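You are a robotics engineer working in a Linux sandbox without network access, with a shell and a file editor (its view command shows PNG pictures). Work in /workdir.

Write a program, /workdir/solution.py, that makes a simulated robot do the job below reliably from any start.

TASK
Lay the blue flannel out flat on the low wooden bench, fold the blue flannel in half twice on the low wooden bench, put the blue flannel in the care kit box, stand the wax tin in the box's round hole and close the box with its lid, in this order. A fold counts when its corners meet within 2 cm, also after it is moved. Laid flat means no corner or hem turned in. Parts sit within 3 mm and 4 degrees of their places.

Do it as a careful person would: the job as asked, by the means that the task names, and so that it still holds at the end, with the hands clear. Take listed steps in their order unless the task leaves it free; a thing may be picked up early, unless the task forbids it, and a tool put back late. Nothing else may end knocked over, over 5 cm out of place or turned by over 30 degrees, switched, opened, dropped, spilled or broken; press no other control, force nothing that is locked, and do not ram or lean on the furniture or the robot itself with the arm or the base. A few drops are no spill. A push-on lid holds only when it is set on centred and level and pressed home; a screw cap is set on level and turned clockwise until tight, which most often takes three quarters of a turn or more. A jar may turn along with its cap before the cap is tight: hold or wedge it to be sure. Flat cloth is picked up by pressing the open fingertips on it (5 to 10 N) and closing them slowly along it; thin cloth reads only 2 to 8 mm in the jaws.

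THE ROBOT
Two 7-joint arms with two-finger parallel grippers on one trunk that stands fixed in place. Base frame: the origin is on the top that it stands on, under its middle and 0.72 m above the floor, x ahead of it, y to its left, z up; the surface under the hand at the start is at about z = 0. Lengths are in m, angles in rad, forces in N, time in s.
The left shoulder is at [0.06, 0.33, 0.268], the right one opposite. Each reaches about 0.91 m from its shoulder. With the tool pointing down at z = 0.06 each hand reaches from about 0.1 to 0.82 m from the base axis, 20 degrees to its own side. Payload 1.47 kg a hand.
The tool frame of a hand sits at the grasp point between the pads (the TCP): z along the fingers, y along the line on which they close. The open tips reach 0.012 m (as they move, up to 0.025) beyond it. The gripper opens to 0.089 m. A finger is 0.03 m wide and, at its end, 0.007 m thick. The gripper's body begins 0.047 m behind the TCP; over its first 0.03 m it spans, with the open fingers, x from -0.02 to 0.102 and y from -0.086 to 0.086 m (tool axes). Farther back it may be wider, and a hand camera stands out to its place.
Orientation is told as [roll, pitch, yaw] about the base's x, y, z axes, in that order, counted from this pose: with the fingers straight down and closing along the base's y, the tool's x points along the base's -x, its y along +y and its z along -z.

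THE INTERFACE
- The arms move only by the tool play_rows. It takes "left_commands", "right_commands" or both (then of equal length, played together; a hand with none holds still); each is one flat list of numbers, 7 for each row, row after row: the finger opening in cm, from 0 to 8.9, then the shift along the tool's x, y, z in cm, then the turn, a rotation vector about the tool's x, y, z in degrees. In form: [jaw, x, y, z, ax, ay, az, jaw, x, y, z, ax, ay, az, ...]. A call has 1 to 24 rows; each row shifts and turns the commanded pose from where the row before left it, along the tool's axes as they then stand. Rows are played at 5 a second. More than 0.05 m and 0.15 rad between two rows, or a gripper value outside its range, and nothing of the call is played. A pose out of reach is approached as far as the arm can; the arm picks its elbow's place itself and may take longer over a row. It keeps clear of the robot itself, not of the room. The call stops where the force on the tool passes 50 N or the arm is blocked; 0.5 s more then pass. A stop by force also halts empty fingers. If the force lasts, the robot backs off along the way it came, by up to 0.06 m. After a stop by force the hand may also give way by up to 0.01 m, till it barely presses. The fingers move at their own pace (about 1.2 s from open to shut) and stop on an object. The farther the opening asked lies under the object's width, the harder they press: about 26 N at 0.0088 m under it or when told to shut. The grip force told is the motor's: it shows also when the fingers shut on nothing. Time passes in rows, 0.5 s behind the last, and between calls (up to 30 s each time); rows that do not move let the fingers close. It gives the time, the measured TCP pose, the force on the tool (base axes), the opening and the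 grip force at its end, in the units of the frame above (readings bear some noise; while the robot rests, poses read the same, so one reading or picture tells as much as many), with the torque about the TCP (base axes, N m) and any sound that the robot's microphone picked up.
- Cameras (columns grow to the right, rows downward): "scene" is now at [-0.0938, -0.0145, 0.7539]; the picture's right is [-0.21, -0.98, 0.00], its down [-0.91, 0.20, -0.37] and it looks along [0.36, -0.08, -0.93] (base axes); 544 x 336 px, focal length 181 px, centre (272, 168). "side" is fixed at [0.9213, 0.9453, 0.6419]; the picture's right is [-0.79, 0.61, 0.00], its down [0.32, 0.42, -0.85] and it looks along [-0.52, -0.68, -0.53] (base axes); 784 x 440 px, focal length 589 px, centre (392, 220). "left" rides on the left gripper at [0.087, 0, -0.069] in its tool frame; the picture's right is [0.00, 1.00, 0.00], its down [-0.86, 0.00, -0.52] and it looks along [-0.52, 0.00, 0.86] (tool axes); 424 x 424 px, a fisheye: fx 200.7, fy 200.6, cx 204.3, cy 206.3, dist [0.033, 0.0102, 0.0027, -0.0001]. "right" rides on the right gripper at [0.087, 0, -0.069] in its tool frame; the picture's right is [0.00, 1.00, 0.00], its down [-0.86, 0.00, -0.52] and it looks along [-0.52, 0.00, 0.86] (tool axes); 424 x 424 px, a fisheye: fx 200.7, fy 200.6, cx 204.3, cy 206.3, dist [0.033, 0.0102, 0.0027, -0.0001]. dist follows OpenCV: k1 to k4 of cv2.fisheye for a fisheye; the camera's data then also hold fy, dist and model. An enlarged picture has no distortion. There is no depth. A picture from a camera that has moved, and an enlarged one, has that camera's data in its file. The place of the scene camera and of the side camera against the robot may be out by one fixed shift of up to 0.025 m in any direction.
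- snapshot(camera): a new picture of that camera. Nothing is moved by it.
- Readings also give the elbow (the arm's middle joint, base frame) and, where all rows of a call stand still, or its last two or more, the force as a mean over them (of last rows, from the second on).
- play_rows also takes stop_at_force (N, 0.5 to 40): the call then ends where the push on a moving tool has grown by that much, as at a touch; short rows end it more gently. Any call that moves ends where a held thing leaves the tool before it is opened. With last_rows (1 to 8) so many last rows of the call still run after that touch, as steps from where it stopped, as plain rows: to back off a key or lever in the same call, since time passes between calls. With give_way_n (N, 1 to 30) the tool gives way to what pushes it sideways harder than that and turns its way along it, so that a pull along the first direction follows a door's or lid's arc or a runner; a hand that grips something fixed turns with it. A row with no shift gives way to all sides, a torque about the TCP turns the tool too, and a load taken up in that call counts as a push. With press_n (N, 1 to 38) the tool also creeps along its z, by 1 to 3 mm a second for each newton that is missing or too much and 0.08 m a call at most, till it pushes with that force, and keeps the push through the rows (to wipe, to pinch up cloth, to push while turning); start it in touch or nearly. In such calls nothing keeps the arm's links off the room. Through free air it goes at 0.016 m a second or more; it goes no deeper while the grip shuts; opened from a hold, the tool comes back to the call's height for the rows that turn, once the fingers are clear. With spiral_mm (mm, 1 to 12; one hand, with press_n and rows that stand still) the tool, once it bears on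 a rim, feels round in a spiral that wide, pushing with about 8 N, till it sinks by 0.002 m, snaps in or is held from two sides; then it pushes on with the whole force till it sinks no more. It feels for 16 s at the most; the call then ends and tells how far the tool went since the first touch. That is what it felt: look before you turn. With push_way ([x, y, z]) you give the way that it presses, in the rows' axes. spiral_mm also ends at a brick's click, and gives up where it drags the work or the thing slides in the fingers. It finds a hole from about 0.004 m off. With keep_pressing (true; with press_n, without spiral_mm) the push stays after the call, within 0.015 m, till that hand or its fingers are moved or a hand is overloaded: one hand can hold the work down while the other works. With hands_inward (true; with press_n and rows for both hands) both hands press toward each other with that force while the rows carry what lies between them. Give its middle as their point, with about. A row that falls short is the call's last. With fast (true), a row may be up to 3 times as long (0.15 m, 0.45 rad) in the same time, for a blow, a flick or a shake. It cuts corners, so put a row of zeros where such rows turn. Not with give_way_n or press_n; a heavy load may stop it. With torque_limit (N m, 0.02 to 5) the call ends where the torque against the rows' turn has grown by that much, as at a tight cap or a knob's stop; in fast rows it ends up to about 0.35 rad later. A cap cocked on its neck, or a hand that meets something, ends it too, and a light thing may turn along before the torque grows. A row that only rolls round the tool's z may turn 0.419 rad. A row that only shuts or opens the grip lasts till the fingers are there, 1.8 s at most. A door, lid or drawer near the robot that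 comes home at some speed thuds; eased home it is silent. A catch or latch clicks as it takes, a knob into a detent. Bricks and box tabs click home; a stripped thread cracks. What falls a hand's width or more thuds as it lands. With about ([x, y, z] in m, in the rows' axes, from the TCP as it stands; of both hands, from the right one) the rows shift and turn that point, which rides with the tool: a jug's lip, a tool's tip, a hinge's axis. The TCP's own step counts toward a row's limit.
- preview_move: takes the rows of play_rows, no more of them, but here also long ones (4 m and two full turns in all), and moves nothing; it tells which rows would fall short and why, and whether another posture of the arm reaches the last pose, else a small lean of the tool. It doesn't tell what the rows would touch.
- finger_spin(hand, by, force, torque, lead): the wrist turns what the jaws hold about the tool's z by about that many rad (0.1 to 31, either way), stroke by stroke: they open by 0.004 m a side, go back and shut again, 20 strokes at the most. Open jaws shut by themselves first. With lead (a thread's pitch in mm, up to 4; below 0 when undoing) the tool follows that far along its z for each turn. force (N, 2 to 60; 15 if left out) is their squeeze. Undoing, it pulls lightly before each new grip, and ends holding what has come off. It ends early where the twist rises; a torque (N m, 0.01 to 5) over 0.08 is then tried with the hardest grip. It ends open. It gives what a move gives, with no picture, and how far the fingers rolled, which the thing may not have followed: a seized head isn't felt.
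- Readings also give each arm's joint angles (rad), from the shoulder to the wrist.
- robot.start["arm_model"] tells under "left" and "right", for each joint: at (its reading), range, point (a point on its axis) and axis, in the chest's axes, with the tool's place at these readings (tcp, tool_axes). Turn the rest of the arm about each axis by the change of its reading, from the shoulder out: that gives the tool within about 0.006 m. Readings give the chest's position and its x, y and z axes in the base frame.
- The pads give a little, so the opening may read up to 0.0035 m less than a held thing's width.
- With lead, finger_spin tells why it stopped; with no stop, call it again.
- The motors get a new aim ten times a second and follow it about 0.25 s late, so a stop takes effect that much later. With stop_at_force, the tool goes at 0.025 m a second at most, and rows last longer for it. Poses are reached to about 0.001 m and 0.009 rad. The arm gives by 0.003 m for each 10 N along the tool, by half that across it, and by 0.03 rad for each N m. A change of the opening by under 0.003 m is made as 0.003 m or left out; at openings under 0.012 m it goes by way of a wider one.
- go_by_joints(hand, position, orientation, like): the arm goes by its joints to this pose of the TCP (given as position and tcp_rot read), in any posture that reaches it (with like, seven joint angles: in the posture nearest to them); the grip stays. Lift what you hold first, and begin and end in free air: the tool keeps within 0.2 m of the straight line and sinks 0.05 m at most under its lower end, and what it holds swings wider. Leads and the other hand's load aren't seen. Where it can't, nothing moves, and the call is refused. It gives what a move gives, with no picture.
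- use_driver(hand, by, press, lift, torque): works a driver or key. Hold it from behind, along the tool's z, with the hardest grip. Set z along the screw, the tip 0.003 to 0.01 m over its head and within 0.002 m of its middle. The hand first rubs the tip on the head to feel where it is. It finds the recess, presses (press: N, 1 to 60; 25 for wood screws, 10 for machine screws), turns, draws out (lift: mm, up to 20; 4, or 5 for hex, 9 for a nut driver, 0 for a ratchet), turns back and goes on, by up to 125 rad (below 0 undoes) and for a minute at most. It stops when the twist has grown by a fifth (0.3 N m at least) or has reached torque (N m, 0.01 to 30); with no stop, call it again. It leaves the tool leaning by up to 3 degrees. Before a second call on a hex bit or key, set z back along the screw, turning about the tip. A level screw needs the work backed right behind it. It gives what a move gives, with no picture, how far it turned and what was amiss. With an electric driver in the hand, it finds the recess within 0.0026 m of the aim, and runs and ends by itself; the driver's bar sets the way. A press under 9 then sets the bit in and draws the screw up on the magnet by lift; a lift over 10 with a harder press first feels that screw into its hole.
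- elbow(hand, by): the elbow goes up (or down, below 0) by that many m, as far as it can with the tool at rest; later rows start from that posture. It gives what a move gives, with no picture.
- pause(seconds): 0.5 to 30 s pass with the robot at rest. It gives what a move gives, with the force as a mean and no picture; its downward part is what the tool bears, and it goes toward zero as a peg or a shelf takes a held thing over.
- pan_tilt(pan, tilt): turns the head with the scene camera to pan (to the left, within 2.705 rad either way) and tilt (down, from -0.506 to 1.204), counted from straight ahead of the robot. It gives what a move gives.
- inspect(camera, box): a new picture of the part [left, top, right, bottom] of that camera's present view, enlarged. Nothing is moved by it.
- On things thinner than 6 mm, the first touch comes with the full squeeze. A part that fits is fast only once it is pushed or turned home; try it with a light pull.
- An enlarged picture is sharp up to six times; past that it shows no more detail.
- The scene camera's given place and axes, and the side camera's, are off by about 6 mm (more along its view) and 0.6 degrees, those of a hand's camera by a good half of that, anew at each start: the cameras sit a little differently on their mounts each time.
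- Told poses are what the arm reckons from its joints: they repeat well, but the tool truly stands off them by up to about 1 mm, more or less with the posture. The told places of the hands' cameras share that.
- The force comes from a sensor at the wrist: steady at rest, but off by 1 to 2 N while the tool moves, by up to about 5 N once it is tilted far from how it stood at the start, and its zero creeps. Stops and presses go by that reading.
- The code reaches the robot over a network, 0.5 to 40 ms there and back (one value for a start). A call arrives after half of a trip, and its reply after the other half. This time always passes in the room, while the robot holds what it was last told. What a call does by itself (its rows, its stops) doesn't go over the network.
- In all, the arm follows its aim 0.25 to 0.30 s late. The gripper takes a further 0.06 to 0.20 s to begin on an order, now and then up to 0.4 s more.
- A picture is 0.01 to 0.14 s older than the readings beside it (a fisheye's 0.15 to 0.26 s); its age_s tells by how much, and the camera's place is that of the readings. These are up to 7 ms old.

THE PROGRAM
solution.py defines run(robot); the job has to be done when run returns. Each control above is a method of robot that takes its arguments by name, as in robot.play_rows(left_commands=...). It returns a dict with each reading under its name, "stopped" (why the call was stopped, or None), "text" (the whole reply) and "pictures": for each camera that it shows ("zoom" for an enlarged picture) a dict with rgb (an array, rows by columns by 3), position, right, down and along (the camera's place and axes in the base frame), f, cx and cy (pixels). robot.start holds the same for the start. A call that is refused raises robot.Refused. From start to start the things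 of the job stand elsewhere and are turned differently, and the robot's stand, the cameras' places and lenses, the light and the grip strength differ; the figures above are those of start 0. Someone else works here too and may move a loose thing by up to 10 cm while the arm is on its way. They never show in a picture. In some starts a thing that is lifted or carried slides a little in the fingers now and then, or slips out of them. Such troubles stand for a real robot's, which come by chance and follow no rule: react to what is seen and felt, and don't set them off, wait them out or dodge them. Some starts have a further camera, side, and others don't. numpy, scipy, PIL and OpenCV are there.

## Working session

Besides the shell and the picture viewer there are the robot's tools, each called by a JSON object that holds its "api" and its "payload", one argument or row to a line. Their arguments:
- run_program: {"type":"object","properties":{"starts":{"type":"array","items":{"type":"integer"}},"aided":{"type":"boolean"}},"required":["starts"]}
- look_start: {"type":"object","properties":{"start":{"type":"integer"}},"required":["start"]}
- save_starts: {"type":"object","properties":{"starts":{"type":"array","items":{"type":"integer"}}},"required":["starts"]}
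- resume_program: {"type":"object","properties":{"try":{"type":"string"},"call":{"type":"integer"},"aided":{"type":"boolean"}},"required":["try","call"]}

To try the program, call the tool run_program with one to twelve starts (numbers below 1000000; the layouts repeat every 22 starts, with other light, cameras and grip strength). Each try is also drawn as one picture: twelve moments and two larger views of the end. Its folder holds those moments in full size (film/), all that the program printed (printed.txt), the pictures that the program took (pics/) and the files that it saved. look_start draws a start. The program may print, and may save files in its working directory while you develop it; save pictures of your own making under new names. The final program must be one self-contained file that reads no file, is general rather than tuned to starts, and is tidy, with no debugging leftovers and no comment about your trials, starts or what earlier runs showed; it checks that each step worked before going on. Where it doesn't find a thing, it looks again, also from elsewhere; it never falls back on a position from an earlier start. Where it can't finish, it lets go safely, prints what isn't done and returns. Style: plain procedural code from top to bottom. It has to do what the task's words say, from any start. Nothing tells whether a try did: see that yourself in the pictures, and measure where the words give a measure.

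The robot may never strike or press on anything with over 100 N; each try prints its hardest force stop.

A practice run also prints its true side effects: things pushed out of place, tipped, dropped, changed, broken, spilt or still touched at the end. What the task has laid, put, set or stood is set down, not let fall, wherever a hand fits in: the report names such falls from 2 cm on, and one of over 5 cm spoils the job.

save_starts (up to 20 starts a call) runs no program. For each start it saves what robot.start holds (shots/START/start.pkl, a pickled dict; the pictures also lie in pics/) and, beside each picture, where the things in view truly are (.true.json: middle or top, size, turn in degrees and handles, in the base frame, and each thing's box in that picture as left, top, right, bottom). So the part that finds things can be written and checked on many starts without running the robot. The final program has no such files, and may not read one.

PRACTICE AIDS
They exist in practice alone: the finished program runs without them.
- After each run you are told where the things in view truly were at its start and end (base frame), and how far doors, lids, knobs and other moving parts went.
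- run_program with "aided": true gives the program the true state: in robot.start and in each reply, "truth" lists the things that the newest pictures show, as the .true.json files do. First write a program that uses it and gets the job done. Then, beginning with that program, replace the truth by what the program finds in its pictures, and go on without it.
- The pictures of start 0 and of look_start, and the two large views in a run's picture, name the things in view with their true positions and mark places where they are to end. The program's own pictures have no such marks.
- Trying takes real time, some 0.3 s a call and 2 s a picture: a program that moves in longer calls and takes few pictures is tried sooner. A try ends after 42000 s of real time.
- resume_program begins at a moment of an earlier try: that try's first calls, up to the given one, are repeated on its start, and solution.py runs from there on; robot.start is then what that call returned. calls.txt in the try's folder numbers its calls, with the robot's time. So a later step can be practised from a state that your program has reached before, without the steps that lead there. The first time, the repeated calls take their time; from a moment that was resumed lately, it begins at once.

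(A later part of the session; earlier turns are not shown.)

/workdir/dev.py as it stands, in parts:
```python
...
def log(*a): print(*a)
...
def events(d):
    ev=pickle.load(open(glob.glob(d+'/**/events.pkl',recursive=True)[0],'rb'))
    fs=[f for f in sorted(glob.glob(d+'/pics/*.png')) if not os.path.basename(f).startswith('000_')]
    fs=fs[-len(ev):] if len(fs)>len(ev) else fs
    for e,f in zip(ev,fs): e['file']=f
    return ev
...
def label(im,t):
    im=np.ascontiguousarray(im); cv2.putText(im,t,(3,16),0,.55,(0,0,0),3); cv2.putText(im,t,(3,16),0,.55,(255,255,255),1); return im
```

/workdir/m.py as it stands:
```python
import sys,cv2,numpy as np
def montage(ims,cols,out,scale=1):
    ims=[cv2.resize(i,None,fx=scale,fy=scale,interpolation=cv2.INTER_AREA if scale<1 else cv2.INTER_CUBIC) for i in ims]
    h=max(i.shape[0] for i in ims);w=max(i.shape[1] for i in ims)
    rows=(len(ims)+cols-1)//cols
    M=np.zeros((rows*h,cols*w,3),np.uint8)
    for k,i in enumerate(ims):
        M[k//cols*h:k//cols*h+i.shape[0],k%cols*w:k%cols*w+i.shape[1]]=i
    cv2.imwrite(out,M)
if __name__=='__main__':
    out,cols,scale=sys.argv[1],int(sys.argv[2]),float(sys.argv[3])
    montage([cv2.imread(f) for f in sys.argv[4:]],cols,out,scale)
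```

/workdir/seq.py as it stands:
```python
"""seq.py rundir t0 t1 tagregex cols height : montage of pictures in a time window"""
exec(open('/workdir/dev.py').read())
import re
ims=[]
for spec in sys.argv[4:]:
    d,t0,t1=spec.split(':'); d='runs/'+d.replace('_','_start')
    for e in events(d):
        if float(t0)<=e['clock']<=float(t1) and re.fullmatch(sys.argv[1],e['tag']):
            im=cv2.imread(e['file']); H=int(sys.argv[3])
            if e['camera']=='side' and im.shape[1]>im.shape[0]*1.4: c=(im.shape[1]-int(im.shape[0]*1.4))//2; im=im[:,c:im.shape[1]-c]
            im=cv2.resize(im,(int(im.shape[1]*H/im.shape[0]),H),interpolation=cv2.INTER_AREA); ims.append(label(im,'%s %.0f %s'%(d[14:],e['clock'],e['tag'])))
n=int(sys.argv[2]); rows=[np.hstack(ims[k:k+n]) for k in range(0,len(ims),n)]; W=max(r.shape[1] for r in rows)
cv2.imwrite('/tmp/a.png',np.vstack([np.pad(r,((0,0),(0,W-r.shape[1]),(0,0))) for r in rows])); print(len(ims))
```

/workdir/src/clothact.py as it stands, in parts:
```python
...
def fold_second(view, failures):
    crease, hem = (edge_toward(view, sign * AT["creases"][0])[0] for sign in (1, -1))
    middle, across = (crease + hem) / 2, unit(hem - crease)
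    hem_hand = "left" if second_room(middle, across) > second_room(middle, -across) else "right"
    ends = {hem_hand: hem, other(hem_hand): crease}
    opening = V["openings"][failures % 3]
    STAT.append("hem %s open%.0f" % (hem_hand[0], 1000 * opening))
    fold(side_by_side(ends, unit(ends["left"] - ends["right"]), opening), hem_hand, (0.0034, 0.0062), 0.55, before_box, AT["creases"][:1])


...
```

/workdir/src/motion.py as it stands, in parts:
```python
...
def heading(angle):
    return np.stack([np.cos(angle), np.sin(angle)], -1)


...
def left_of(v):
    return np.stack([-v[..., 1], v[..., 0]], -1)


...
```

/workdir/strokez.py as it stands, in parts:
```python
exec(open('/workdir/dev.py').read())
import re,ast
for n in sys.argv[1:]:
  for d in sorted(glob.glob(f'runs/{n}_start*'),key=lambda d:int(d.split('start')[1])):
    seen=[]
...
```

View /tmp/a.png

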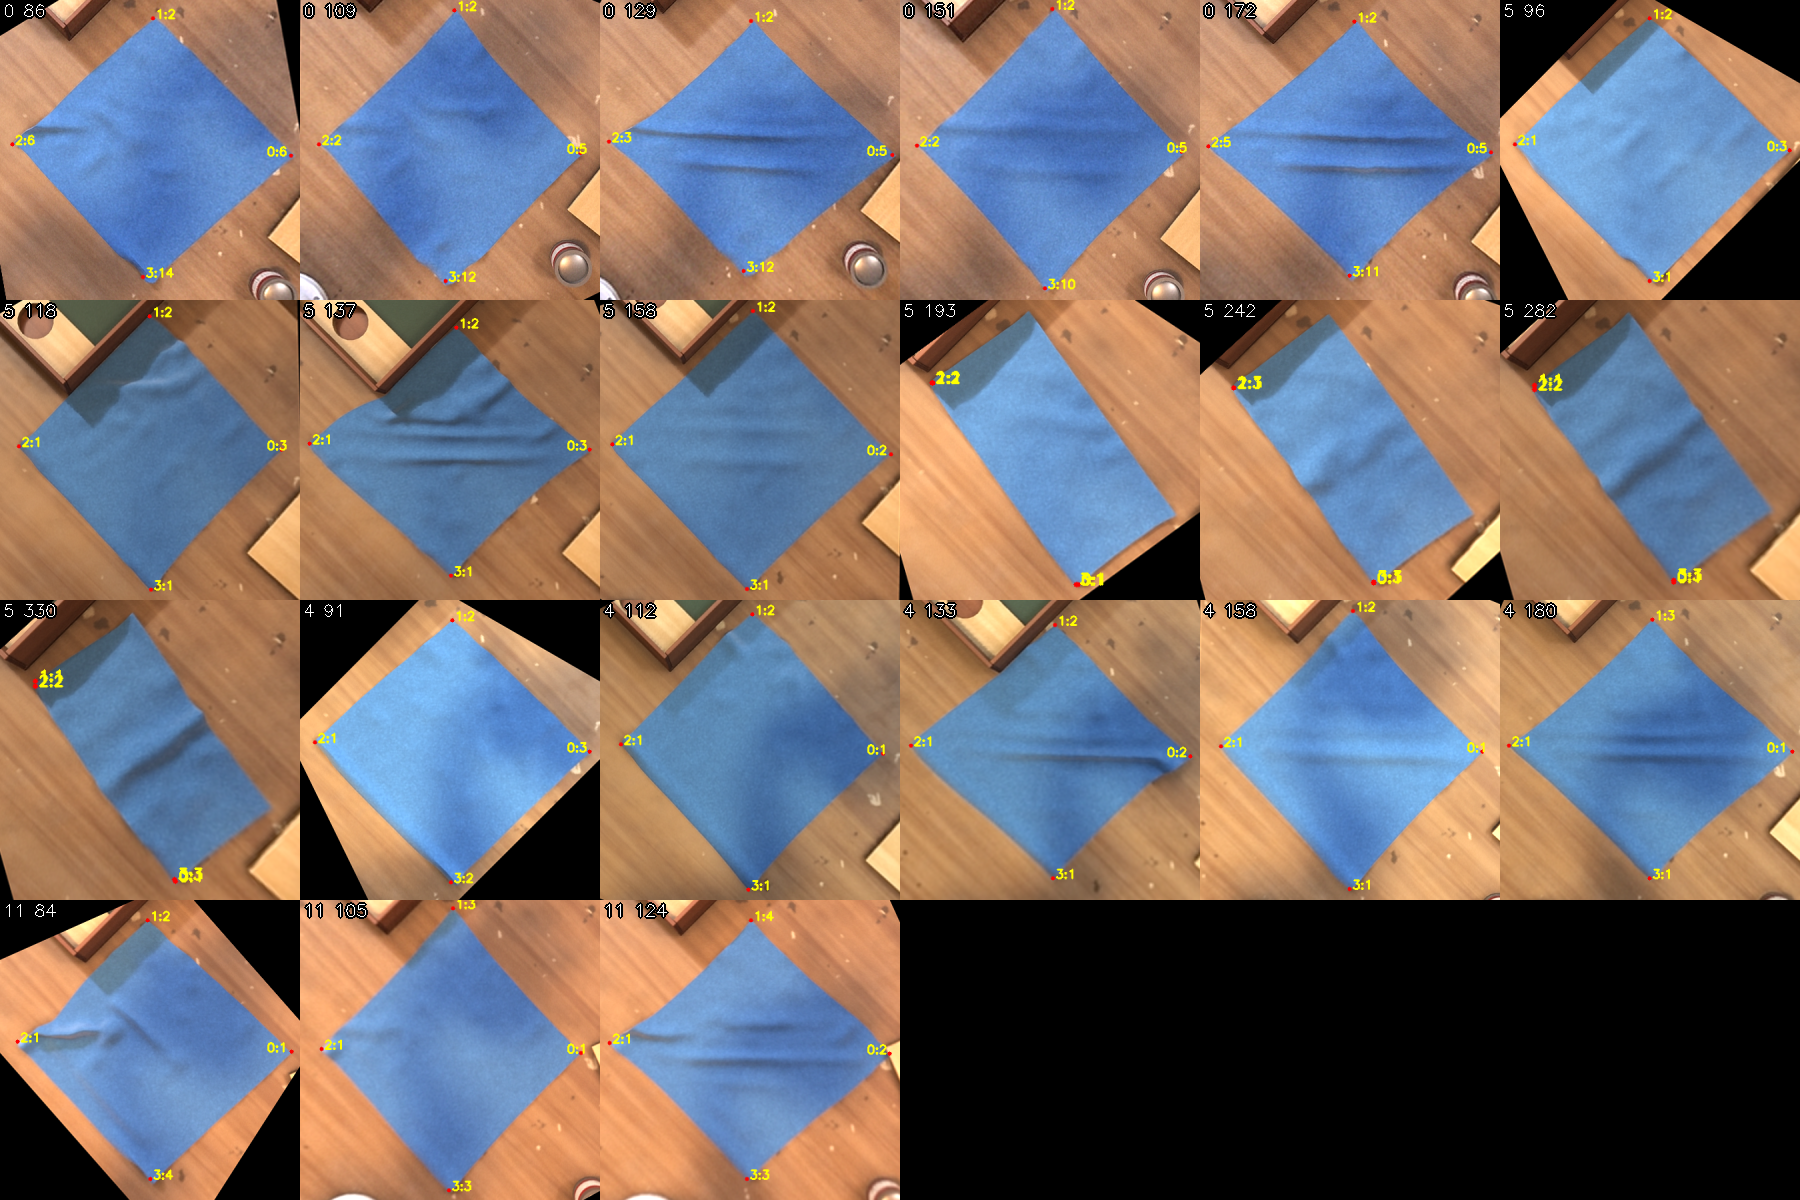

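```bash
cd /workdir && python3 seq.py "gathered" 4 460 032_5:165:335; grep -n "stopped\|gathered\|torque" runs/032_start5/log.txt | cut -c1-220 | head -40
```

```text
8
43:[ 174.8   970] gathered left [ 0.4474  0.2387  0.0017 -2.384  -0.0006  0.0036  0.    ] F [-0.3, 0.3, 7.8] w 0.0026 28.2 q [0.239, 0.176, -0.007, 2.512, 0.007, 0.457, 0.983]
44:[ 174.8   970] torque [-0.04, -0.04, 0.0]
45:[ 174.8   974] gathered right [ 0.2488  0.051   0.0013 -2.379   0.0077 -0.0051  0.    ] F [-1.2, -0.3, 8.0] w 0.0026 28.3 q [0.922, 0.243, 0.182, 2.423, -0.096, 0.473, 0.419]
46:[ 174.8   974] torque [-0.02, 0.01, -0.01]
68:[ 207.7  1211] stopped stopped in row 4 (left hand): the held thing left the tool; the commanded pose is now the measured one
71:[ 210.0  1233] gathered left [ 0.3512  0.1401 -0.0028 -0.9368 -0.2095 -0.1371  0.    ] F [-0.2, -0.6, 0.9] w 0.0787 0.6 q [0.009, 0.037, 0.672, 2.827, 0.838, 0.072, 2.053]
72:[ 210.0  1233] torque [0.06, 0.0, 0.02]
73:[ 210.0  1234] gathered right [ 0.4158  0.0511 -0.0008 -4.0837  0.1991  0.1496  0.    ] F [1.2, 0.5, 3.2] w 0.0691 1.1 q [0.595, 0.483, 0.15, 2.058, 0.318, 0.607, 1.407]
74:[ 210.0  1234] torque [0.06, -0.09, 0.01]
113:[ 258.6  1586] gathered left [ 0.347   0.1386  0.0057 -0.9255 -0.2069 -0.1508  0.    ] F [-0.6, -1.1, 5.3] w 0.0099 23.6 q [0.01, -0.021, 0.698, 2.847, 0.859, 0.094, 2.079]
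114:[ 258.6  1586] torque [0.05, 0.0, 0.0]
115:[ 258.6  1588] gathered right [ 0.4124  0.0506  0.0046 -4.0709  0.1912  0.155   0.    ] F [-0.2, 0.9, 6.7] w 0.0038 28.4 q [0.604, 0.469, 0.145, 2.059, 0.312, 0.628, 1.407]
116:[ 258.6  1588] torque [-0.01, -0.01, 0.04]
155:[ 305.6  1907] gathered left [ 0.348   0.1389  0.0055 -0.9256 -0.2043 -0.1476  0.    ] F [-1.9, -0.9, 7.7] w 0.0064 21.9 q [0.007, -0.019, 0.693, 2.845, 0.833, 0.099, 2.096]
156:[ 305.6  1907] torque [0.05, 0.0, 0.02]
157:[ 305.6  1908] gathered right [ 0.415   0.0529  0.0055 -4.0736  0.1962  0.1518  0.    ] F [0.6, 1.2, 6.5] w 0.009 2.9 q [0.607, 0.473, 0.141, 2.053, 0.318, 0.627, 1.405]
158:[ 305.6  1908] torque [-0.02, -0.09, 0.0]
207:[ 447.8  2708] stopped stopped in row 10 (left hand): the force on the tool changed by as much as was asked; the commanded pose now lies on the row's line, as far along as the tool got
213:[ 463.8  2757] stopped stopped in row 12 (left hand): the force on the tool changed by as much as was asked; the commanded pose now lies on the row's line, as far along as the tool got
```

View /tmp/a.png

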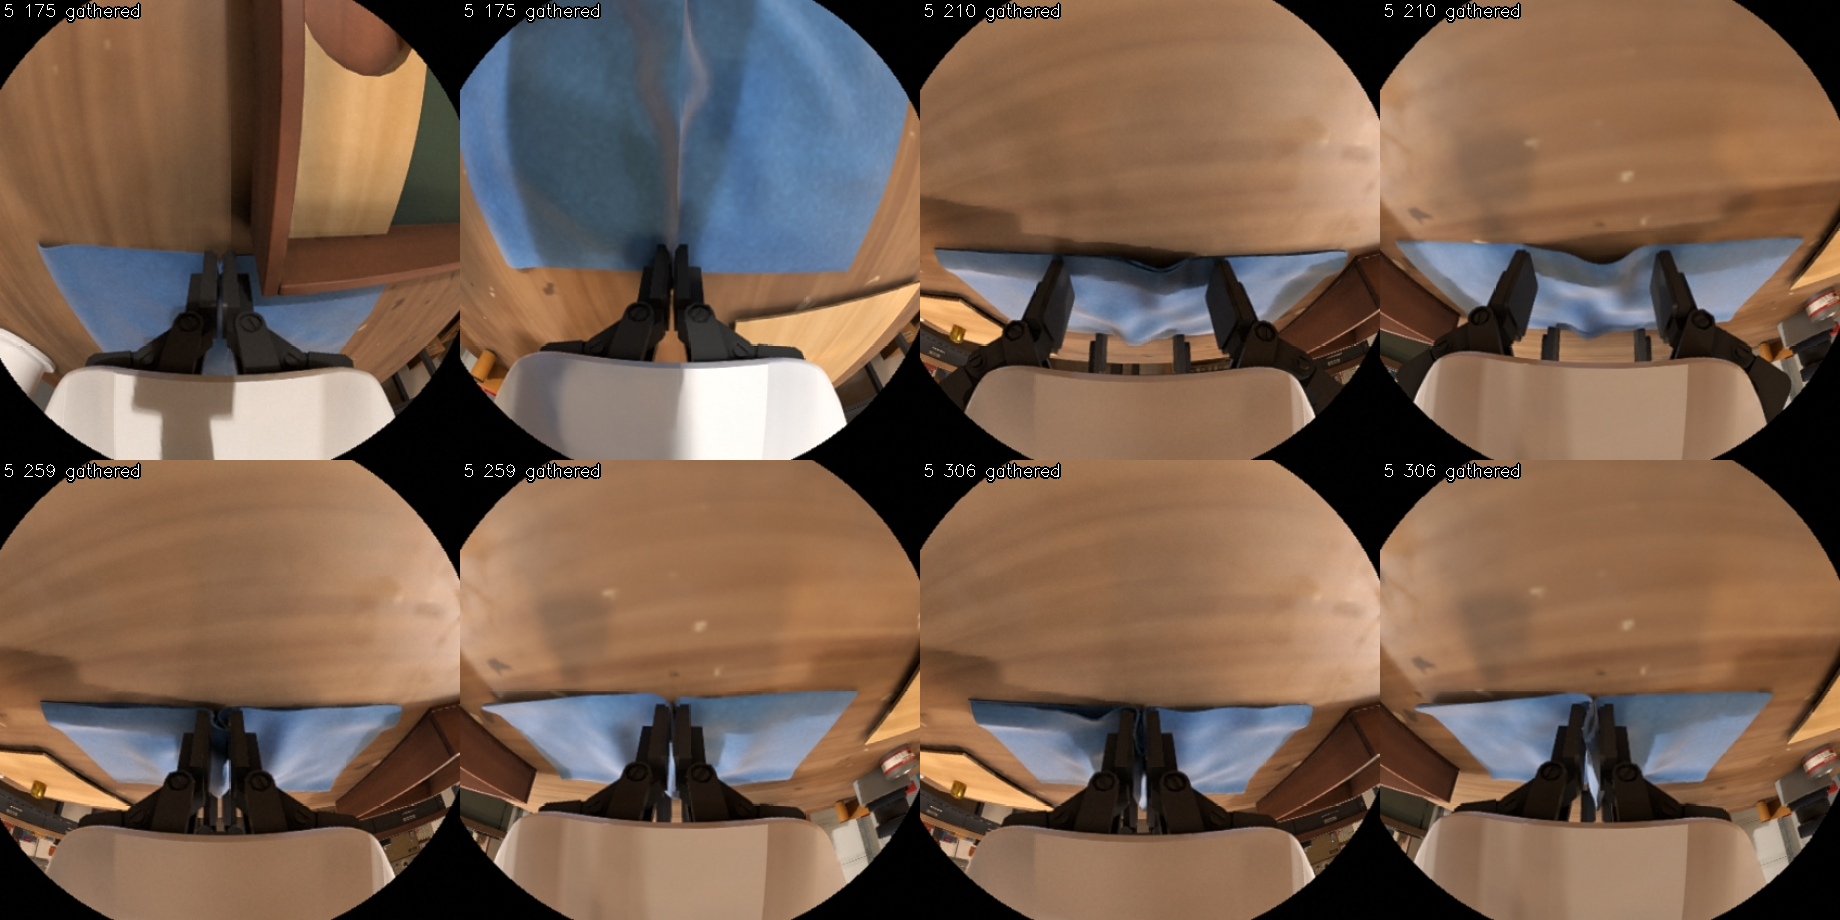

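```bash
cd /workdir && cat > zoomg.py <<'E'
exec(open('/workdir/dev.py').read())
ims=[]
for spec in sys.argv[2:]:
    d,t0,t1=spec.split(':'); d='runs/'+d.replace('_','_start')
    for e in events(d):
        if float(t0)<=e['clock']<=float(t1) and e['tag']=='gathered':
            im=cv2.imread(e['file']); 
            if e['cx']>150 and im.shape[0]==424 and 'zoom' not in e['file']: im=im[205:345,140:280]
            im=cv2.resize(im,(450,450),interpolation=cv2.INTER_CUBIC); im=(255*(im/255.)**0.55).astype(np.uint8)
            ims.append(label(im,'%s %.0f %s'%(d[14:],e['clock'],e['camera'])))
montage(ims,int(sys.argv[1]),'/tmp/a.png',1)
E
python3 zoomg.py 4 032_5:250:335 029_0:0:400 029_4:0:400 029_6:0:400; awk '$1>250 && $1<262 || $1>298 && $1<312' runs/032_start5/moves.txt | sed 's/\[[^]]*\] \[[^]]*\]//g'
```

```text
250.8 play_rows l  0.0496 0.1 r  0.0496 0.0
252.2 play_rows l  0.0499 0.8 r  0.0499 1.5
253.6 play_rows l  0.0499 1.0 r  0.0506 1.7
258.6 play_rows l  0.0099 23.6 r  0.0038 28.4
261.6 play_rows l  0.0506 1.3 r  0.0499 0.6
303.4 play_rows l  0.0064 22.0 r  0.009 3.1
304.5 pause l  0.0064 21.6 r  0.009 3.4
305.6 pause l  0.0064 21.9 r  0.009 2.9
310.2 play_rows l  0.0643 1.3 r  0.0656 1.3
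311.9 play_rows l  0.0637 0.0 r  0.0646 0.1
```

View /tmp/a.png

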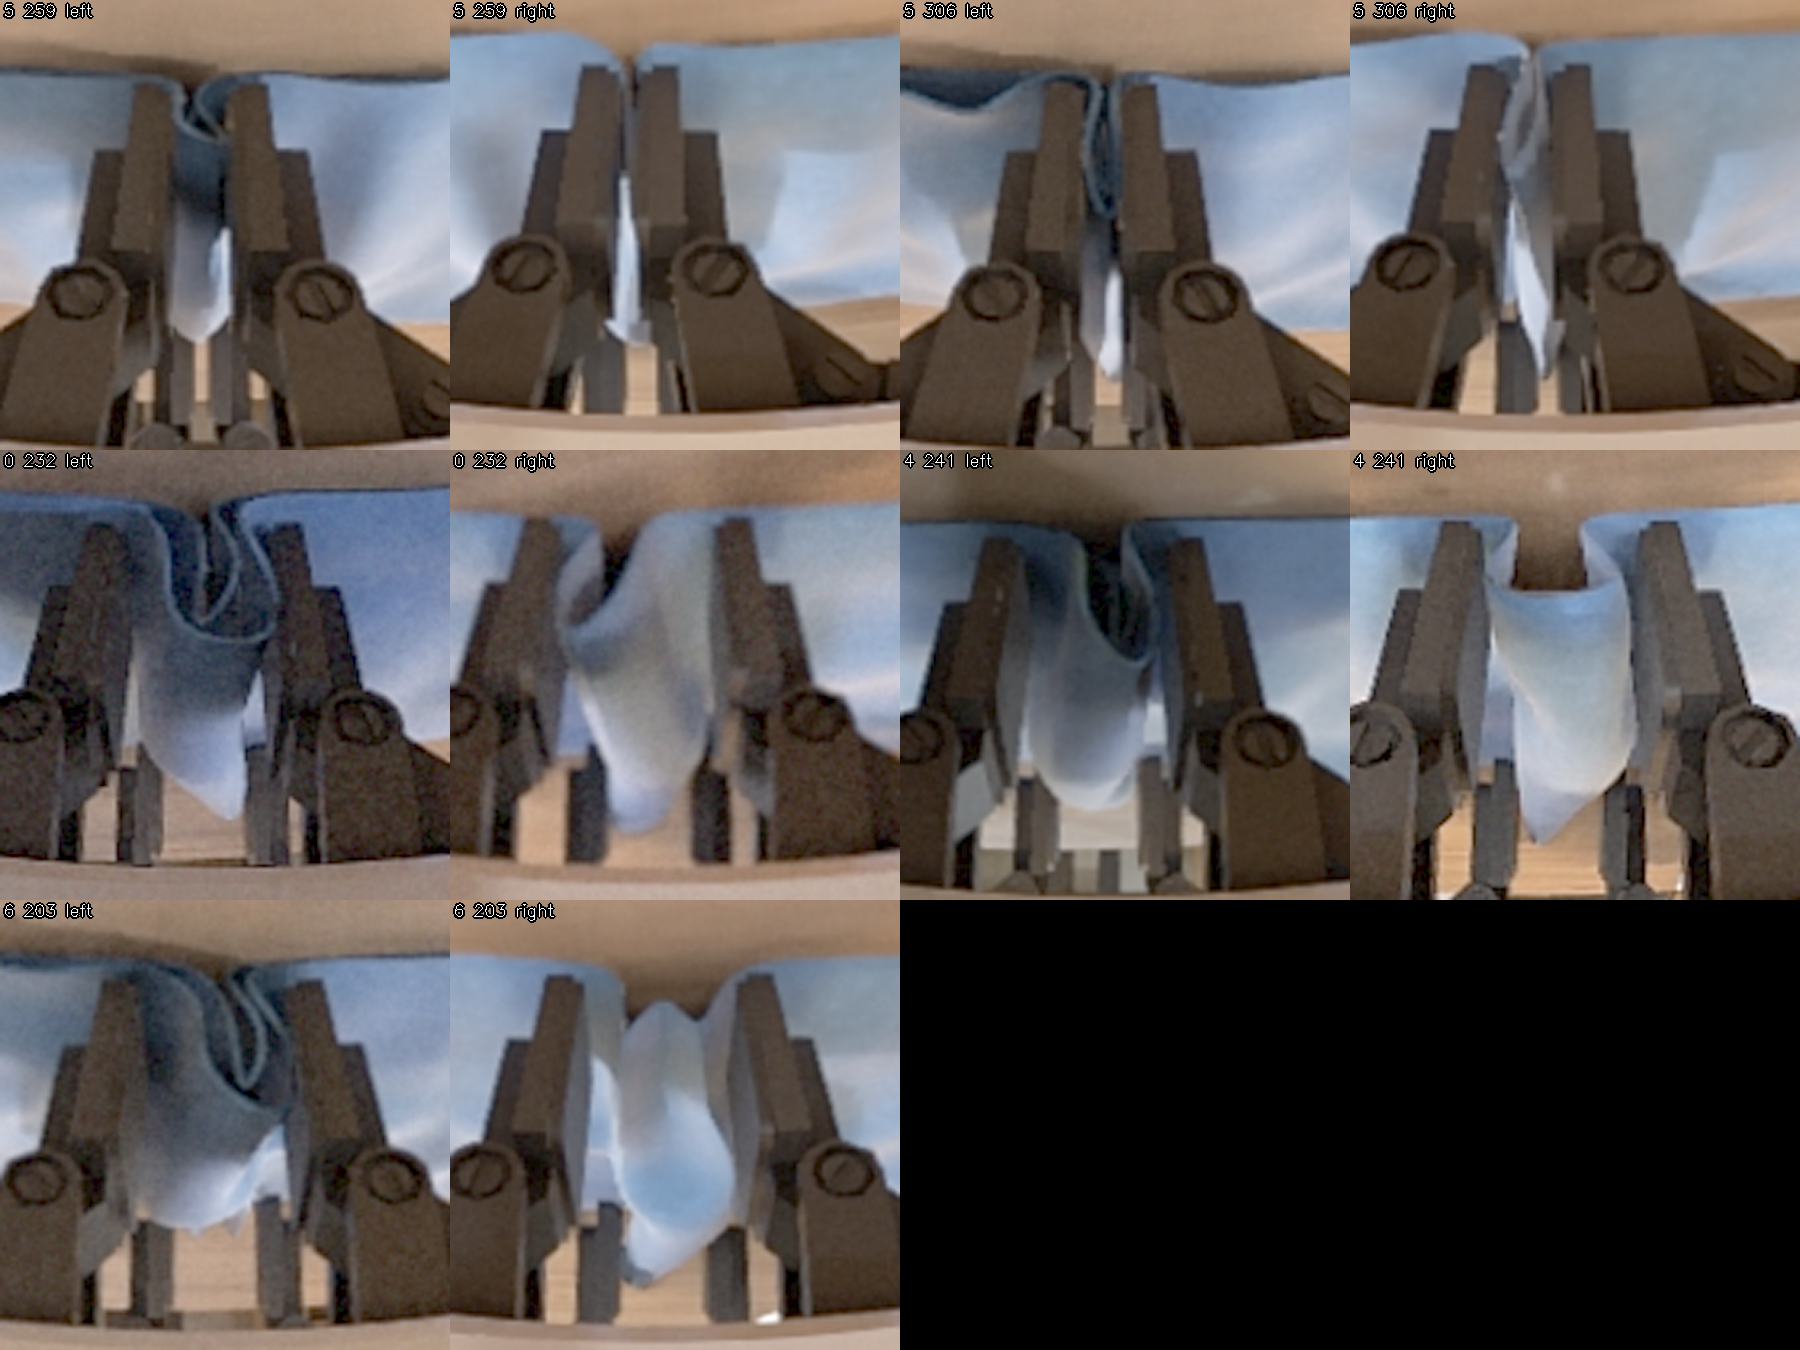

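```bash
cd /workdir && cat > phase.py <<'E'
exec(open('/workdir/dev.py').read())
import re,ast
for n in sys.argv[1:]:
  for d in sorted(glob.glob(f'runs/{n}_start*'),key=lambda d:int(d.split('start')[1])):
    txt=open(d+'/log.txt').read(); seen=None
    for m in re.finditer(r'\[ *([\d.]+) +\d+\] (seen (\w+) true (\[\[.*\]\])|fold paths \{.left.: array\(\[\[([^\]]*)\][\s\S]*?.right.: array\(\[\[([^\]]*)\]|bite (left|right) \[([^\]]*)\].* w ([\d.]+))',txt):
        if m[3]: seen=(m[3],np.array(ast.literal_eval(m[4]))); G=None
        elif m[5]: G={'left':np.array(ast.literal_eval(m[5])),'right':np.array(ast.literal_eval(m[6]))}; done=set()
        elif G and m[7] not in done:
            h=m[7]; done.add(h); p=np.array(m[8].split(),float); g=G[h]; oc=seen[1][:,:2]; c=left_of(heading(g[3]))
            mids=[((oc[k]+oc[(k+1)%4])/2,k) for k in range(4) if np.linalg.norm(oc[k]-oc[(k+1)%4])>.2]
            mids=[(q,k) for q,k in mids if np.linalg.norm(q-g[:2])<.04]
            if mids: print(d[5:].replace('start',''),m[1],'fold',int(seen[0])+1,h[0],'w%.1f'%(1000*float(m[9])),'open%.0f'%(g[6]*1000),'cmd-true',['%.1f'%(1000*(g[:2]-q)@c) for q,k in mids],'meas-cmd %.1f'%(1000*(p[:2]-g[:2])@c),'inside',['%.1f'%(1000*abs((g[:2]-q)@heading(g[3]))) for q,k in mids])
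E
python3 phase.py 028 029 032; awk '$1>198 && $1<212' runs/032_start5/moves.txt | cut -c1-200
```

```text
028_0 155.3 fold 1 l w2.9 open45 cmd-true ['5.7'] meas-cmd 1.0 inside ['14.4']
028_0 155.3 fold 1 r w2.9 open45 cmd-true ['1.5'] meas-cmd -0.8 inside ['2.5']
028_0 192.7 fold 2 l w3.2 open80 cmd-true ['1.8', '13.2'] meas-cmd -3.5 inside ['11.0', '1.5']
028_1 147.8 fold 1 l w2.9 open45 cmd-true ['0.8'] meas-cmd 0.9 inside ['13.9']
028_1 147.8 fold 1 r w2.9 open45 cmd-true ['0.8'] meas-cmd -1.0 inside ['3.6']
028_4 165.0 fold 1 l w2.9 open45 cmd-true ['0.1'] meas-cmd 0.9 inside ['12.0']
028_4 165.0 fold 1 r w2.9 open45 cmd-true ['-0.2'] meas-cmd -0.7 inside ['8.8']
028_5 183.1 fold 1 l w2.9 open45 cmd-true ['-3.0'] meas-cmd 2.1 inside ['11.2']
028_5 183.1 fold 1 r w2.9 open45 cmd-true ['-0.9'] meas-cmd -0.1 inside ['8.6']
028_6 317.9 fold 1 l w2.7 open45 cmd-true ['3.7'] meas-cmd 1.4 inside ['12.9']
028_6 317.9 fold 1 r w2.7 open45 cmd-true ['1.9'] meas-cmd 0.2 inside ['9.5']
028_6 355.3 fold 2 l w4.5 open80 cmd-true ['2.2', '-2.2'] meas-cmd -1.9 inside ['7.4', '15.4']
028_7 262.8 fold 1 l w2.6 open45 cmd-true ['0.1'] meas-cmd 1.4 inside ['12.4']
028_7 262.8 fold 1 r w2.6 open45 cmd-true ['-1.0'] meas-cmd -1.5 inside ['1.5']
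028_7 295.4 fold 2 l w10.9 open80 cmd-true ['0.8', '-9.6'] meas-cmd -1.4 inside ['8.6', '11.3']
028_10 184.5 fold 1 l w2.7 open45 cmd-true ['-0.6'] meas-cmd -1.7 inside ['13.3']
028_10 184.5 fold 1 r w2.7 open45 cmd-true ['-0.4'] meas-cmd 0.3 inside ['9.8']
028_11 148.3 fold 1 l w2.5 open45 cmd-true ['4.9'] meas-cmd 1.2 inside ['14.0']
028_11 148.3 fold 1 r w2.7 open45 cmd-true ['0.1'] meas-cmd -0.5 inside ['8.1']
028_11 386.5 fold 1 l w2.7 open45 cmd-true ['-3.9'] meas-cmd -0.7 inside ['13.6']
028_11 386.5 fold 1 r w2.7 open45 cmd-true ['-0.9'] meas-cmd -1.1 inside ['9.2']
029_0 196.4 fold 1 l w2.9 open45 cmd-true ['4.2'] meas-cmd 1.7 inside ['14.8']
029_0 196.4 fold 1 r w2.9 open45 cmd-true ['4.0'] meas-cmd -1.3 inside ['7.2']
029_0 235.0 fold 2 l w11.2 open80 cmd-true ['2.6', '-6.5'] meas-cmd -0.5 inside ['16.0', '17.5']
029_4 207.6 fold 1 l w2.9 open45 cmd-true ['1.1'] meas-cmd 1.1 inside ['12.1']
029_4 207.6 fold 1 r w2.9 open45 cmd-true ['1.8'] meas-cmd -0.7 inside ['10.3']
029_4 243.7 fold 2 l w9.9 open80 cmd-true ['3.6', '-2.0'] meas-cmd -0.2 inside ['8.0', '15.1']
029_6 169.8 fold 1 l w2.7 open45 cmd-true ['5.2'] meas-cmd 0.8 inside ['13.0']
029_6 169.8 fold 1 r w2.7 open45 cmd-true ['0.3'] meas-cmd -0.5 inside ['9.1']
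029_6 205.8 fold 2 l w10.7 open80 cmd-true ['1.3', '-1.8'] meas-cmd 0.1 inside ['12.6', '17.2']
032_5 174.8 fold 1 l w2.6 open45 cmd-true ['-1.9'] meas-cmd 1.3 inside ['11.4']
032_5 174.8 fold 1 r w2.6 open45 cmd-true ['-0.6'] meas-cmd -0.2 inside ['11.5']
032_5 210.0 fold 2 l w78.7 open80 cmd-true ['0.5', '-0.3'] meas-cmd -0.1 inside ['11.5', '12.7']
032_5 258.6 fold 2 l w9.9 open50 cmd-true ['-0.7', '-1.1'] meas-cmd 0.3 inside ['16.3', '16.0']
032_5 305.6 fold 2 l w6.4 open65 cmd-true ['-2.0', '-0.8'] meas-cmd 0.2 inside ['13.3', '14.2']
199.3 go_by_joints l [ 0.35   0.142  0.1   -0.95 ] [-0.01 -0.49  0.61  2.82  0.68  0.6   2.22] 0.0883 0.1 r [ 0.417  0.049  0.1   -4.08 ] [0.59 0.28 0.13 2.02 0.28 0.84 1.47] 0.0358 0.0
200.6 play_rows l [ 0.35   0.141  0.05  -0.943] [-0.01 -0.27  0.67  2.85  0.75  0.35  2.17] 0.0803 0.0 r [ 0.415  0.051  0.05  -4.087] [0.59 0.37 0.15 2.06 0.31 0.71 1.44] 0.08 0.1
203.1 play_rows l [ 0.351  0.141  0.003 -0.943] [0.01 0.   0.68 2.84 0.83 0.09 2.07] 0.0803 0.1 r [ 0.416  0.051  0.002 -4.089] [0.6  0.48 0.15 2.06 0.32 0.61 1.42] 0.08 0.0
205.2 play_rows l [ 0.353  0.139 -0.004 -0.939] [0.02 0.05 0.67 2.83 0.79 0.04 2.1 ] 0.0832 4.8 r [ 0.417  0.055 -0.002 -4.085] [0.61 0.49 0.15 2.05 0.31 0.6  1.42] 0.0717 4.3
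206.5 play_rows l [ 0.351  0.14  -0.004 -0.946] [0.   0.04 0.68 2.83 0.85 0.07 2.03] 0.08 2.4 r [ 0.415  0.051 -0.004 -4.088] [0.6  0.48 0.15 2.07 0.33 0.58 1.4 ] 0.0787 2.8
207.7 play_rows l [ 0.351  0.14  -0.003 -0.937] [0.01 0.04 0.67 2.83 0.84 0.07 2.05] 0.0787 0.2 r [ 0.416  0.052 -0.001 -4.084] [0.6  0.48 0.15 2.06 0.32 0.61 1.41] 0.0691 2.1
208.9 pause l [ 0.351  0.14  -0.003 -0.937] [0.01 0.04 0.67 2.83 0.84 0.07 2.05] 0.0787 0.4 r [ 0.416  0.051 -0.001 -4.084] [0.6  0.48 0.15 2.06 0.32 0.61 1.41] 0.0691 1.4
210.0 pause l [ 0.351  0.14  -0.003 -0.937] [0.01 0.04 0.67 2.83 0.84 0.07 2.05] 0.0787 0.6 r [ 0.416  0.051 -0.001 -4.084] [0.6  0.48 0.15 2.06 0.32 0.61 1.41] 0.0691 1.1
```

```bash
cd /workdir && for d in runs/01[2-9]* runs/02[0-7]*; do echo "$d: $(cat $d/printed.txt 2>/dev/null | tr '\n' ' ' | cut -c1-330)"; done | cut -c6-400 | head -70
```

```text
012_start18: l3.7 boxed[ 4  8 12 28 32 34] o0.25 z37  real 650 
013_start18: l3.7 boxed[10 20 20 22 24 26] o0.26 z35  real 286 
014_start18: l4.0 boxed[ 9 13 13 17 26 28] o0.24 z45  real 249 
015_start18: l2.5 boxed[ 69 123 131 163 197 226] o0.30 z64  real 352 
016_start18: flattened[ 6 11 13 16 18 18] o0.27 z17  l3.7 boxed[10 13 17 17 19 19] o0.25 z32  done[ 9 12 17 18 19 19] o0.26 z32  real 557 
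017_start18: l4.3 boxed[11 11 51 53 56 58] o0.29 z36  done[10 12 50 52 56 58] o0.29 z36  real 377 
018_start18: fold1[  5   9 292 296 298 302] o0.52 z14  l3.7/r2.8 fold2[ 5 21 49 54 64 69] o0.29 z29  real 297 
019_start18: fold1[  5   9 292 296 298 302] o0.52 z14  bared[  5   8 289 292 294 298] o0.51 z12  l4.0/r2.8 fold2[ 6 11 55 58 61 64] o0.30 z29  real 436 
020_start18: fold1[  5   9 292 296 298 302] o0.52 z14  l3.7 r4.7 fold2[ 2  5  5 25 28 29] o0.27 z28  l9.9 boxed[  2 131 133 140 218 219] o0.39 z55  real 741 
021_start18: fold1[  5   9 292 296 298 302] o0.52 z14  l4.3 r4.3 fold2[ 4  9 13 24 26 34] o0.27 z24  l10.9 10.5 8.4 8.4 8.4 the left hand fell short real 920 
022_start18: fold1[  5   9 292 296 298 302] o0.52 z14  l3.7 r4.7 fold2[ 7 10 11 11 14 16] o0.27 z20  l4.7 4.0 4.0 4.0 4.0 4.0 boxed[ 11  28  35 190 190 192] o0.27 z60  real 885 
023_start18: fold1[  5   9 292 296 298 302] o0.52 z14  the hands have no room to fold real 19 
024_start18: fold1[  5   9 292 296 298 302] o0.52 z14  l3.7 r4.3 fold2[ 4  4  8 18 20 21] o0.27 z27  l6.5 4.0 4.0 4.0 4.0 4.0 boxed[2 3 5 6 7 7] o0.26 z20  real 723 
025_start18: fold1[  5   9 292 296 298 302] o0.52 z14  l3.7 r2.8 r3.1 r7.1 fold2[18 22 28 40 50 67] o0.29 z28  real 1017 
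026_start18: fold1[  5   9 292 296 298 302] o0.52 z14  l2.8 r2.5 fold2[ 29  69  72  98 123 152] o0.36 z26  real 593 
027_start18: fold1[  5   9 292 296 298 302] o0.52 z14  l4.7/r9.9 fold2[ 2  5  7 19 20 21] o0.26 z26  l2.5 2.5 2.5 2.5 2.5 2.5 boxed[ 4  7 17 18 18 18] o0.28 z32  real 756 
```

```bash
cd /workdir && for r in 020 021 022 024 025 026 027; do echo "=== $r"; grep -n "V.update" -A1 runs/${r}_start18/solution.py | cut -c1-330 | grep -v "^--" | head -5; done; grep -n "def fold_second" -A45 runs/024_start18/solution.py | cut -c1-220; grep -n "^def pinch" -A16 runs/024_start18/solution.py | cut -c1-200
```

```text
=== 020
1504:    V.update({"f1press": 7, "f2press": 7, "bias1": 0.0057, "bias2": 0.0025, "crease in": 0.004, "hem in": 0.001, "open2": 0.045, "lean2": 0.22, "inside": 0.035, "lean3": 0.07, "end": 0.045, "press3": 8})
1505-    SIDECAM["side"] = {k: np.array(v) for k, v in {'position': [1.352, 0.3699, 0.5947], 'right': [-0.126, 0.992, 0.0], 'down': [0.4617, 0.0586, -0.8851], 'along': [-0.8781, -0.1115, -0.4654], 'f': 604.4, 'cx': 392.0, 'cy': 220.0}.items()}
1510:        V.update({"stroke at": 0.02, "stroke": 0, "hem in": -0.002, "lean2": 0.25, "inside": 0.042, "bias2": 0.0, "pull2": 0.04, "floor2": 0.003, "tip2": 0.7, "back": 0.004, "iron": 0.025, "rise": 0.006,
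1511-                  "mode": "scoop", "shift": 0.03, "hang3": 0.14, "end": 0.055, "dir": -1, "lay": ((0.19, 0.175, 0.6), (0.15, 0.15, 0.6), (0.04, 0.045, 0.5), (0, 0.015, 0.5))})
1512:        V.update({"seq": 1, "again": (0.06, 0.075), "hem in": 0.004, "open2": 0.048})
=== 021
1488:    V.update({"f1press": 7, "f2press": 7, "bias1": 0.0057, "bias2": 0.0025, "crease in": 0.004, "hem in": 0.001, "open2": 0.045, "lean2": 0.22, "inside": 0.035, "lean3": 0.07, "end": 0.045, "press3": 8})
1489-    SIDECAM["side"] = {k: np.array(v) for k, v in {'position': [1.352, 0.3699, 0.5947], 'right': [-0.126, 0.992, 0.0], 'down': [0.4617, 0.0586, -0.8851], 'along': [-0.8781, -0.1115, -0.4654], 'f': 604.4, 'cx': 392.0, 'cy': 220.0}.items()}
1494:        V.update({"stroke at": 0.02, "stroke": 0, "hem in": -0.002, "lean2": 0.25, "inside": 0.042, "bias2": 0.0, "pull2": 0.04, "floor2": 0.003, "tip2": 0.7, "back": 0.004, "iron": 0.025, "rise": 0.006,
1495-                  "mode": "scoop", "shift": 0.03, "hang3": 0.14, "end": 0.055, "dir": -1, "lay": ((0.19, 0.175, 0.6), (0.15, 0.15, 0.6), (0.04, 0.045, 0.5), (0, 0.015, 0.5))})
1496:        V.update({"seq": 1, "again": (0.06, 0.075), "hem in": 0.004, "open2": 0.048})
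=== 022
1492:    V.update({"f1press": 7, "f2press": 7, "bias1": 0.0057, "bias2": 0.0025, "crease in": 0.004, "hem in": 0.001, "open2": 0.045, "lean2": 0.22, "inside": 0.035, "lean3": 0.07, "end": 0.045, "press3": 8})
1493-    SIDECAM["side"] = {k: np.array(v) for k, v in {'position': [1.352, 0.3699, 0.5947], 'right': [-0.126, 0.992, 0.0], 'down': [0.4617, 0.0586, -0.8851], 'along': [-0.8781, -0.1115, -0.4654], 'f': 604.4, 'cx': 392.0, 'cy': 220.0}.items()}
1498:        V.update({"stroke at": 0.02, "stroke": 0, "hem in": -0.002, "lean2": 0.25, "inside": 0.042, "bias2": 0.0, "pull2": 0.04, "floor2": 0.003, "tip2": 0.7, "back": 0.004, "iron": 0.025, "rise": 0.006,
1499-                  "mode": "scoop", "shift": 0.03, "hang3": 0.14, "end": 0.055, "dir": -1, "lay": ((0.19, 0.175, 0.6), (0.15, 0.15, 0.6), (0.04, 0.045, 0.5), (0, 0.015, 0.5))})
1500:        V.update({"seq": 1, "again": (0.06, 0.075), "hem in": 0.004, "open2": 0.048})
=== 024
1488:    V.update({"f1press": 7, "f2press": 7, "bias1": 0.0057, "bias2": 0.0025, "crease in": 0.004, "hem in": 0.001, "open2": 0.045, "lean2": 0.22, "inside": 0.035, "lean3": 0.07, "end": 0.045, "press3": 8})
1489-    SIDECAM["side"] = {k: np.array(v) for k, v in {'position': [1.352, 0.3699, 0.5947], 'right': [-0.126, 0.992, 0.0], 'down': [0.4617, 0.0586, -0.8851], 'along': [-0.8781, -0.1115, -0.4654], 'f': 604.4, 'cx': 392.0, 'cy': 220.0}.items()}
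1494:        V.update({"stroke at": 0.02, "stroke": 0, "hem in": -0.002, "lean2": 0.25, "inside": 0.042, "bias2": 0.0, "pull2": 0.04, "floor2": 0.003, "tip2": 0.7, "back": 0.004, "iron": 0.025, "rise": 0.006,
1495-                  "mode": "scoop", "shift": 0.03, "hang3": 0.14, "end": 0.055, "dir": -1, "lay": ((0.19, 0.175, 0.6), (0.15, 0.15, 0.6), (0.04, 0.045, 0.5), (0, 0.015, 0.5))})
1496:        V.update({"seq": 1, "again": (0.06, 0.075), "hem in": 0.004, "open2": 0.048})
=== 025
1488:    V.update({"f1press": 7, "f2press": 7, "bias1": 0.0057, "bias2": 0.0025, "crease in": 0.004, "hem in": 0.001, "open2": 0.045, "lean2": 0.22, "inside": 0.035, "lean3": 0.07, "end": 0.045, "press3": 8})
1489-    SIDECAM["side"] = {k: np.array(v) for k, v in {'position': [1.352, 0.3699, 0.5947], 'right': [-0.126, 0.992, 0.0], 'down': [0.4617, 0.0586, -0.8851], 'along': [-0.8781, -0.1115, -0.4654], 'f': 604.4, 'cx': 392.0, 'cy': 220.0}.items()}
1494:        V.update({"stroke at": 0.02, "stroke": 0, "hem in": -0.002, "lean2": 0.25, "inside": 0.042, "bias2": 0.0, "pull2": 0.04, "floor2": 0.003, "tip2": 0.7, "back": 0.004, "iron": 0.025, "rise": 0.006,
1495-                  "mode": "scoop", "shift": 0.03, "hang3": 0.14, "end": 0.055, "dir": -1, "lay": ((0.19, 0.175, 0.6), (0.15, 0.15, 0.6), (0.04, 0.045, 0.5), (0, 0.015, 0.5))})
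1496:        V.update({"seq": 1, "again": (0.06, 0.075), "hem in": 0.004, "open2": 0.048})
=== 026
1488:    V.update({"f1press": 7, "f2press": 7, "bias1": 0.0057, "bias2": 0.0025, "crease in": 0.004, "hem in": 0.001, "open2": 0.045, "lean2": 0.22, "inside": 0.035, "lean3": 0.07, "end": 0.045, "press3": 8})
1489-    SIDECAM["side"] = {k: np.array(v) for k, v in {'position': [1.352, 0.3699, 0.5947], 'right': [-0.126, 0.992, 0.0], 'down': [0.4617, 0.0586, -0.8851], 'along': [-0.8781, -0.1115, -0.4654], 'f': 604.4, 'cx': 392.0, 'cy': 220.0}.items()}
1494:        V.update({"stroke at": 0.02, "stroke": 0, "hem in": -0.002, "lean2": 0.25, "inside": 0.042, "bias2": 0.0, "pull2": 0.04, "floor2": 0.003, "tip2": 0.7, "back": 0.004, "iron": 0.025, "rise": 0.006,
1495-                  "mode": "scoop", "shift": 0.03, "hang3": 0.14, "end": 0.055, "dir": -1, "lay": ((0.19, 0.175, 0.6), (0.15, 0.15, 0.6), (0.04, 0.045, 0.5), (0, 0.015, 0.5))})
1496:        V.update({"seq": 1, "again": (0.06, 0.075), "hem in": 0.004, "open2": 0.048})
=== 027
1501:    V.update({"f1press": 7, "f2press": 7, "bias1": 0.0057, "bias2": 0.0025, "crease in": 0.004, "hem in": 0.001, "open2": 0.045, "lean2": 0.22, "inside": 0.035, "lean3": 0.07, "end": 0.045, "press3": 8})
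1502-    SIDECAM["side"] = {k: np.array(v) for k, v in {'position': [1.352, 0.3699, 0.5947], 'right': [-0.126, 0.992, 0.0], 'down': [0.4617, 0.0586, -0.8851], 'along': [-0.8781, -0.1115, -0.4654], 'f': 604.4, 'cx': 392.0, 'cy': 220.0}.items()}
1507:        V.update({"stroke at": 0.02, "stroke": 0, "hem in": -0.002, "lean2": 0.25, "inside": 0.042, "bias2": 0.0, "pull2": 0.04, "floor2": 0.003, "tip2": 0.7, "back": 0.004, "iron": 0.025, "rise": 0.006,
1508-                  "mode": "scoop", "shift": 0.03, "hang3": 0.14, "end": 0.055, "dir": -1, "lay": ((0.19, 0.175, 0.6), (0.15, 0.15, 0.6), (0.04, 0.045, 0.5), (0, 0.015, 0.5))})
1509:        V.update({"seq": 1, "again": (0.06, 0.075), "hem in": 0.004, "open2": 0.048})
1313:def fold_second(view, crease_way):
1314-    """Folds the doubled flannel. The hands lean outward, so that the pads' outer corners bear on the crease and on the lower hem."""
1315-    corners = corners_of(view)
1316-    crease, hem = (edge_toward(view, corners, sign * crease_way)[0] for sign in (1, -1))
1317-    middle = (crease + hem) / 2
1318-    ends = sorted([(crease, V["crease in"]), (hem, V["hem in"])], key=lambda end: -end[0][1])
1319-    across = unit(ends[0][0] - ends[1][0])
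1320-    way = -left_of(across)
1321-    log("second", crease, hem, way)
1322-    grips = {hand: pose(edge - sign * (0.0132 + inset) * across - V["bias2"] * way, 0.0105, angle_of(-sign * across), V["open2"], V["lean2"] * sign * across)
1323-             for hand, (edge, inset), sign in zip(HANDS, ends, (1, -1))}
1324-    fold(grips, middle - V["pull2"] * way, way, V["floor2"], V["tip2"], "f2", HANDS[ends[1][0] is hem])
1325-    return way
1326-
1327-
1328-def into_box(view, crease_way, first_way):
1329-    """Takes the folded flannel by its last crease and draws it over the box's near wall onto the felt."""
1330-    corners = corners_of(view)
1331-    crease, out = edge_toward(view, corners, crease_way)
1332-    aside = left_of(out) * -np.sign(left_of(out) @ first_way)
1333-    forward = heading(AT["box"][2])
1334-    point = crease + V["shift"] * aside
1335-    felt = AT["box"][:2] - 0.035 * left_of(forward) + V["shift"] * left_of(forward) * (left_of(out) @ aside)
1336-    grip = pose(point - (V["inside"] - 0.01) / 2 * out, 0.01, angle_of(out) + np.pi / 2, V["inside"] + 0.01, V["lean3"] * out)
1337-    held = changed(grip, xy=point - 0.02 * out, z=0.04, jaw=0, toward=(0, 0))
1338-    yaw = grip[3] + wrap(angle_of(forward) - angle_of(out))
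1339-    over = [pose(felt + ahead * forward, z, yaw, 0, lean * forward) for ahead, z, lean in V["over"]]
1340-    path = best_turn("left", [grip, held] + [leaned("left", p) for p in over])
1341-    travel({"left": changed(path[0], z=0.1), "right": parked("right")})
1342-    scoop("left", path[0], -out, V["press3"])
1343-    spy("scooped", np.r_[point - 0.04 * out, 0.02], 0.12)
1344-    must(move({"left": path[1]}, step=0.015, rest=2))
1345-    show("scoop lifted", "left"); STAT.append("%.1f" % (width("left") * 1000))
1346-    spy("scoop lifted", np.r_[point - 0.04 * out, 0.02], 0.12)
1347-    for k in range(2, len(path)):
1348-        must(move({"left": path[k]}, step=0.02))
1349-        if k in V["spies"]:
1350-            spy("%d box" % k, np.r_[path[k][:2] - 0.05 * forward, 0.04], 0.16)
1351-            STAT.append("%.1f" % (width("left") * 1000))
1352-    leave_crease(["left"], forward)
1353-    AT["flannel"] = felt
1354-
1355-
1356-# ---------------------------------------------------------------- handling the tin and the lid
1357-
1358-def grasp(grip, least, most):
1046:def pinch(grips, press=7):
1047-    squeeze({hand: list(np.linspace(g, changed(g, jaw=0), V.get("rows", 5))) for hand, g in grips.items()}, press)
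1048-
1049-
1050-def scoop(hand, grip, inward, press=7):
1051-    """One finger holds the layers down while the other pushes their edge up against it."""
1052-    jaws = list(np.arange(grip[6], 0.0125, -0.005)) + [0.0, 0.0]
1053-    shut = [0.0] + [grip[6] - max(jaw, 0.007) for jaw in jaws[:-1]]
1054-    squeeze({hand: [changed(grip, xy=grip[:2] + inward * by / 2, jaw=jaw) for jaw, by in zip(jaws, shut)]}, press)
1055-
1056-
1057-def let_go(hands, opening=0.035, way=(0.0, 0.0), press=0):
1058-    """Opens the fingers and draws the hands up. With a press, the opening fingers flatten what they held."""
1059-    ends = {hand: changed(measured(hand), jaw=opening) for hand in hands}
1060-    if press:
1061-        play({hand: [measured(hand)] * 3 + list(np.linspace(measured(hand), p, 4)[1:]) for hand, p in ends.items()}, press_n=press)
1062-    else:
```

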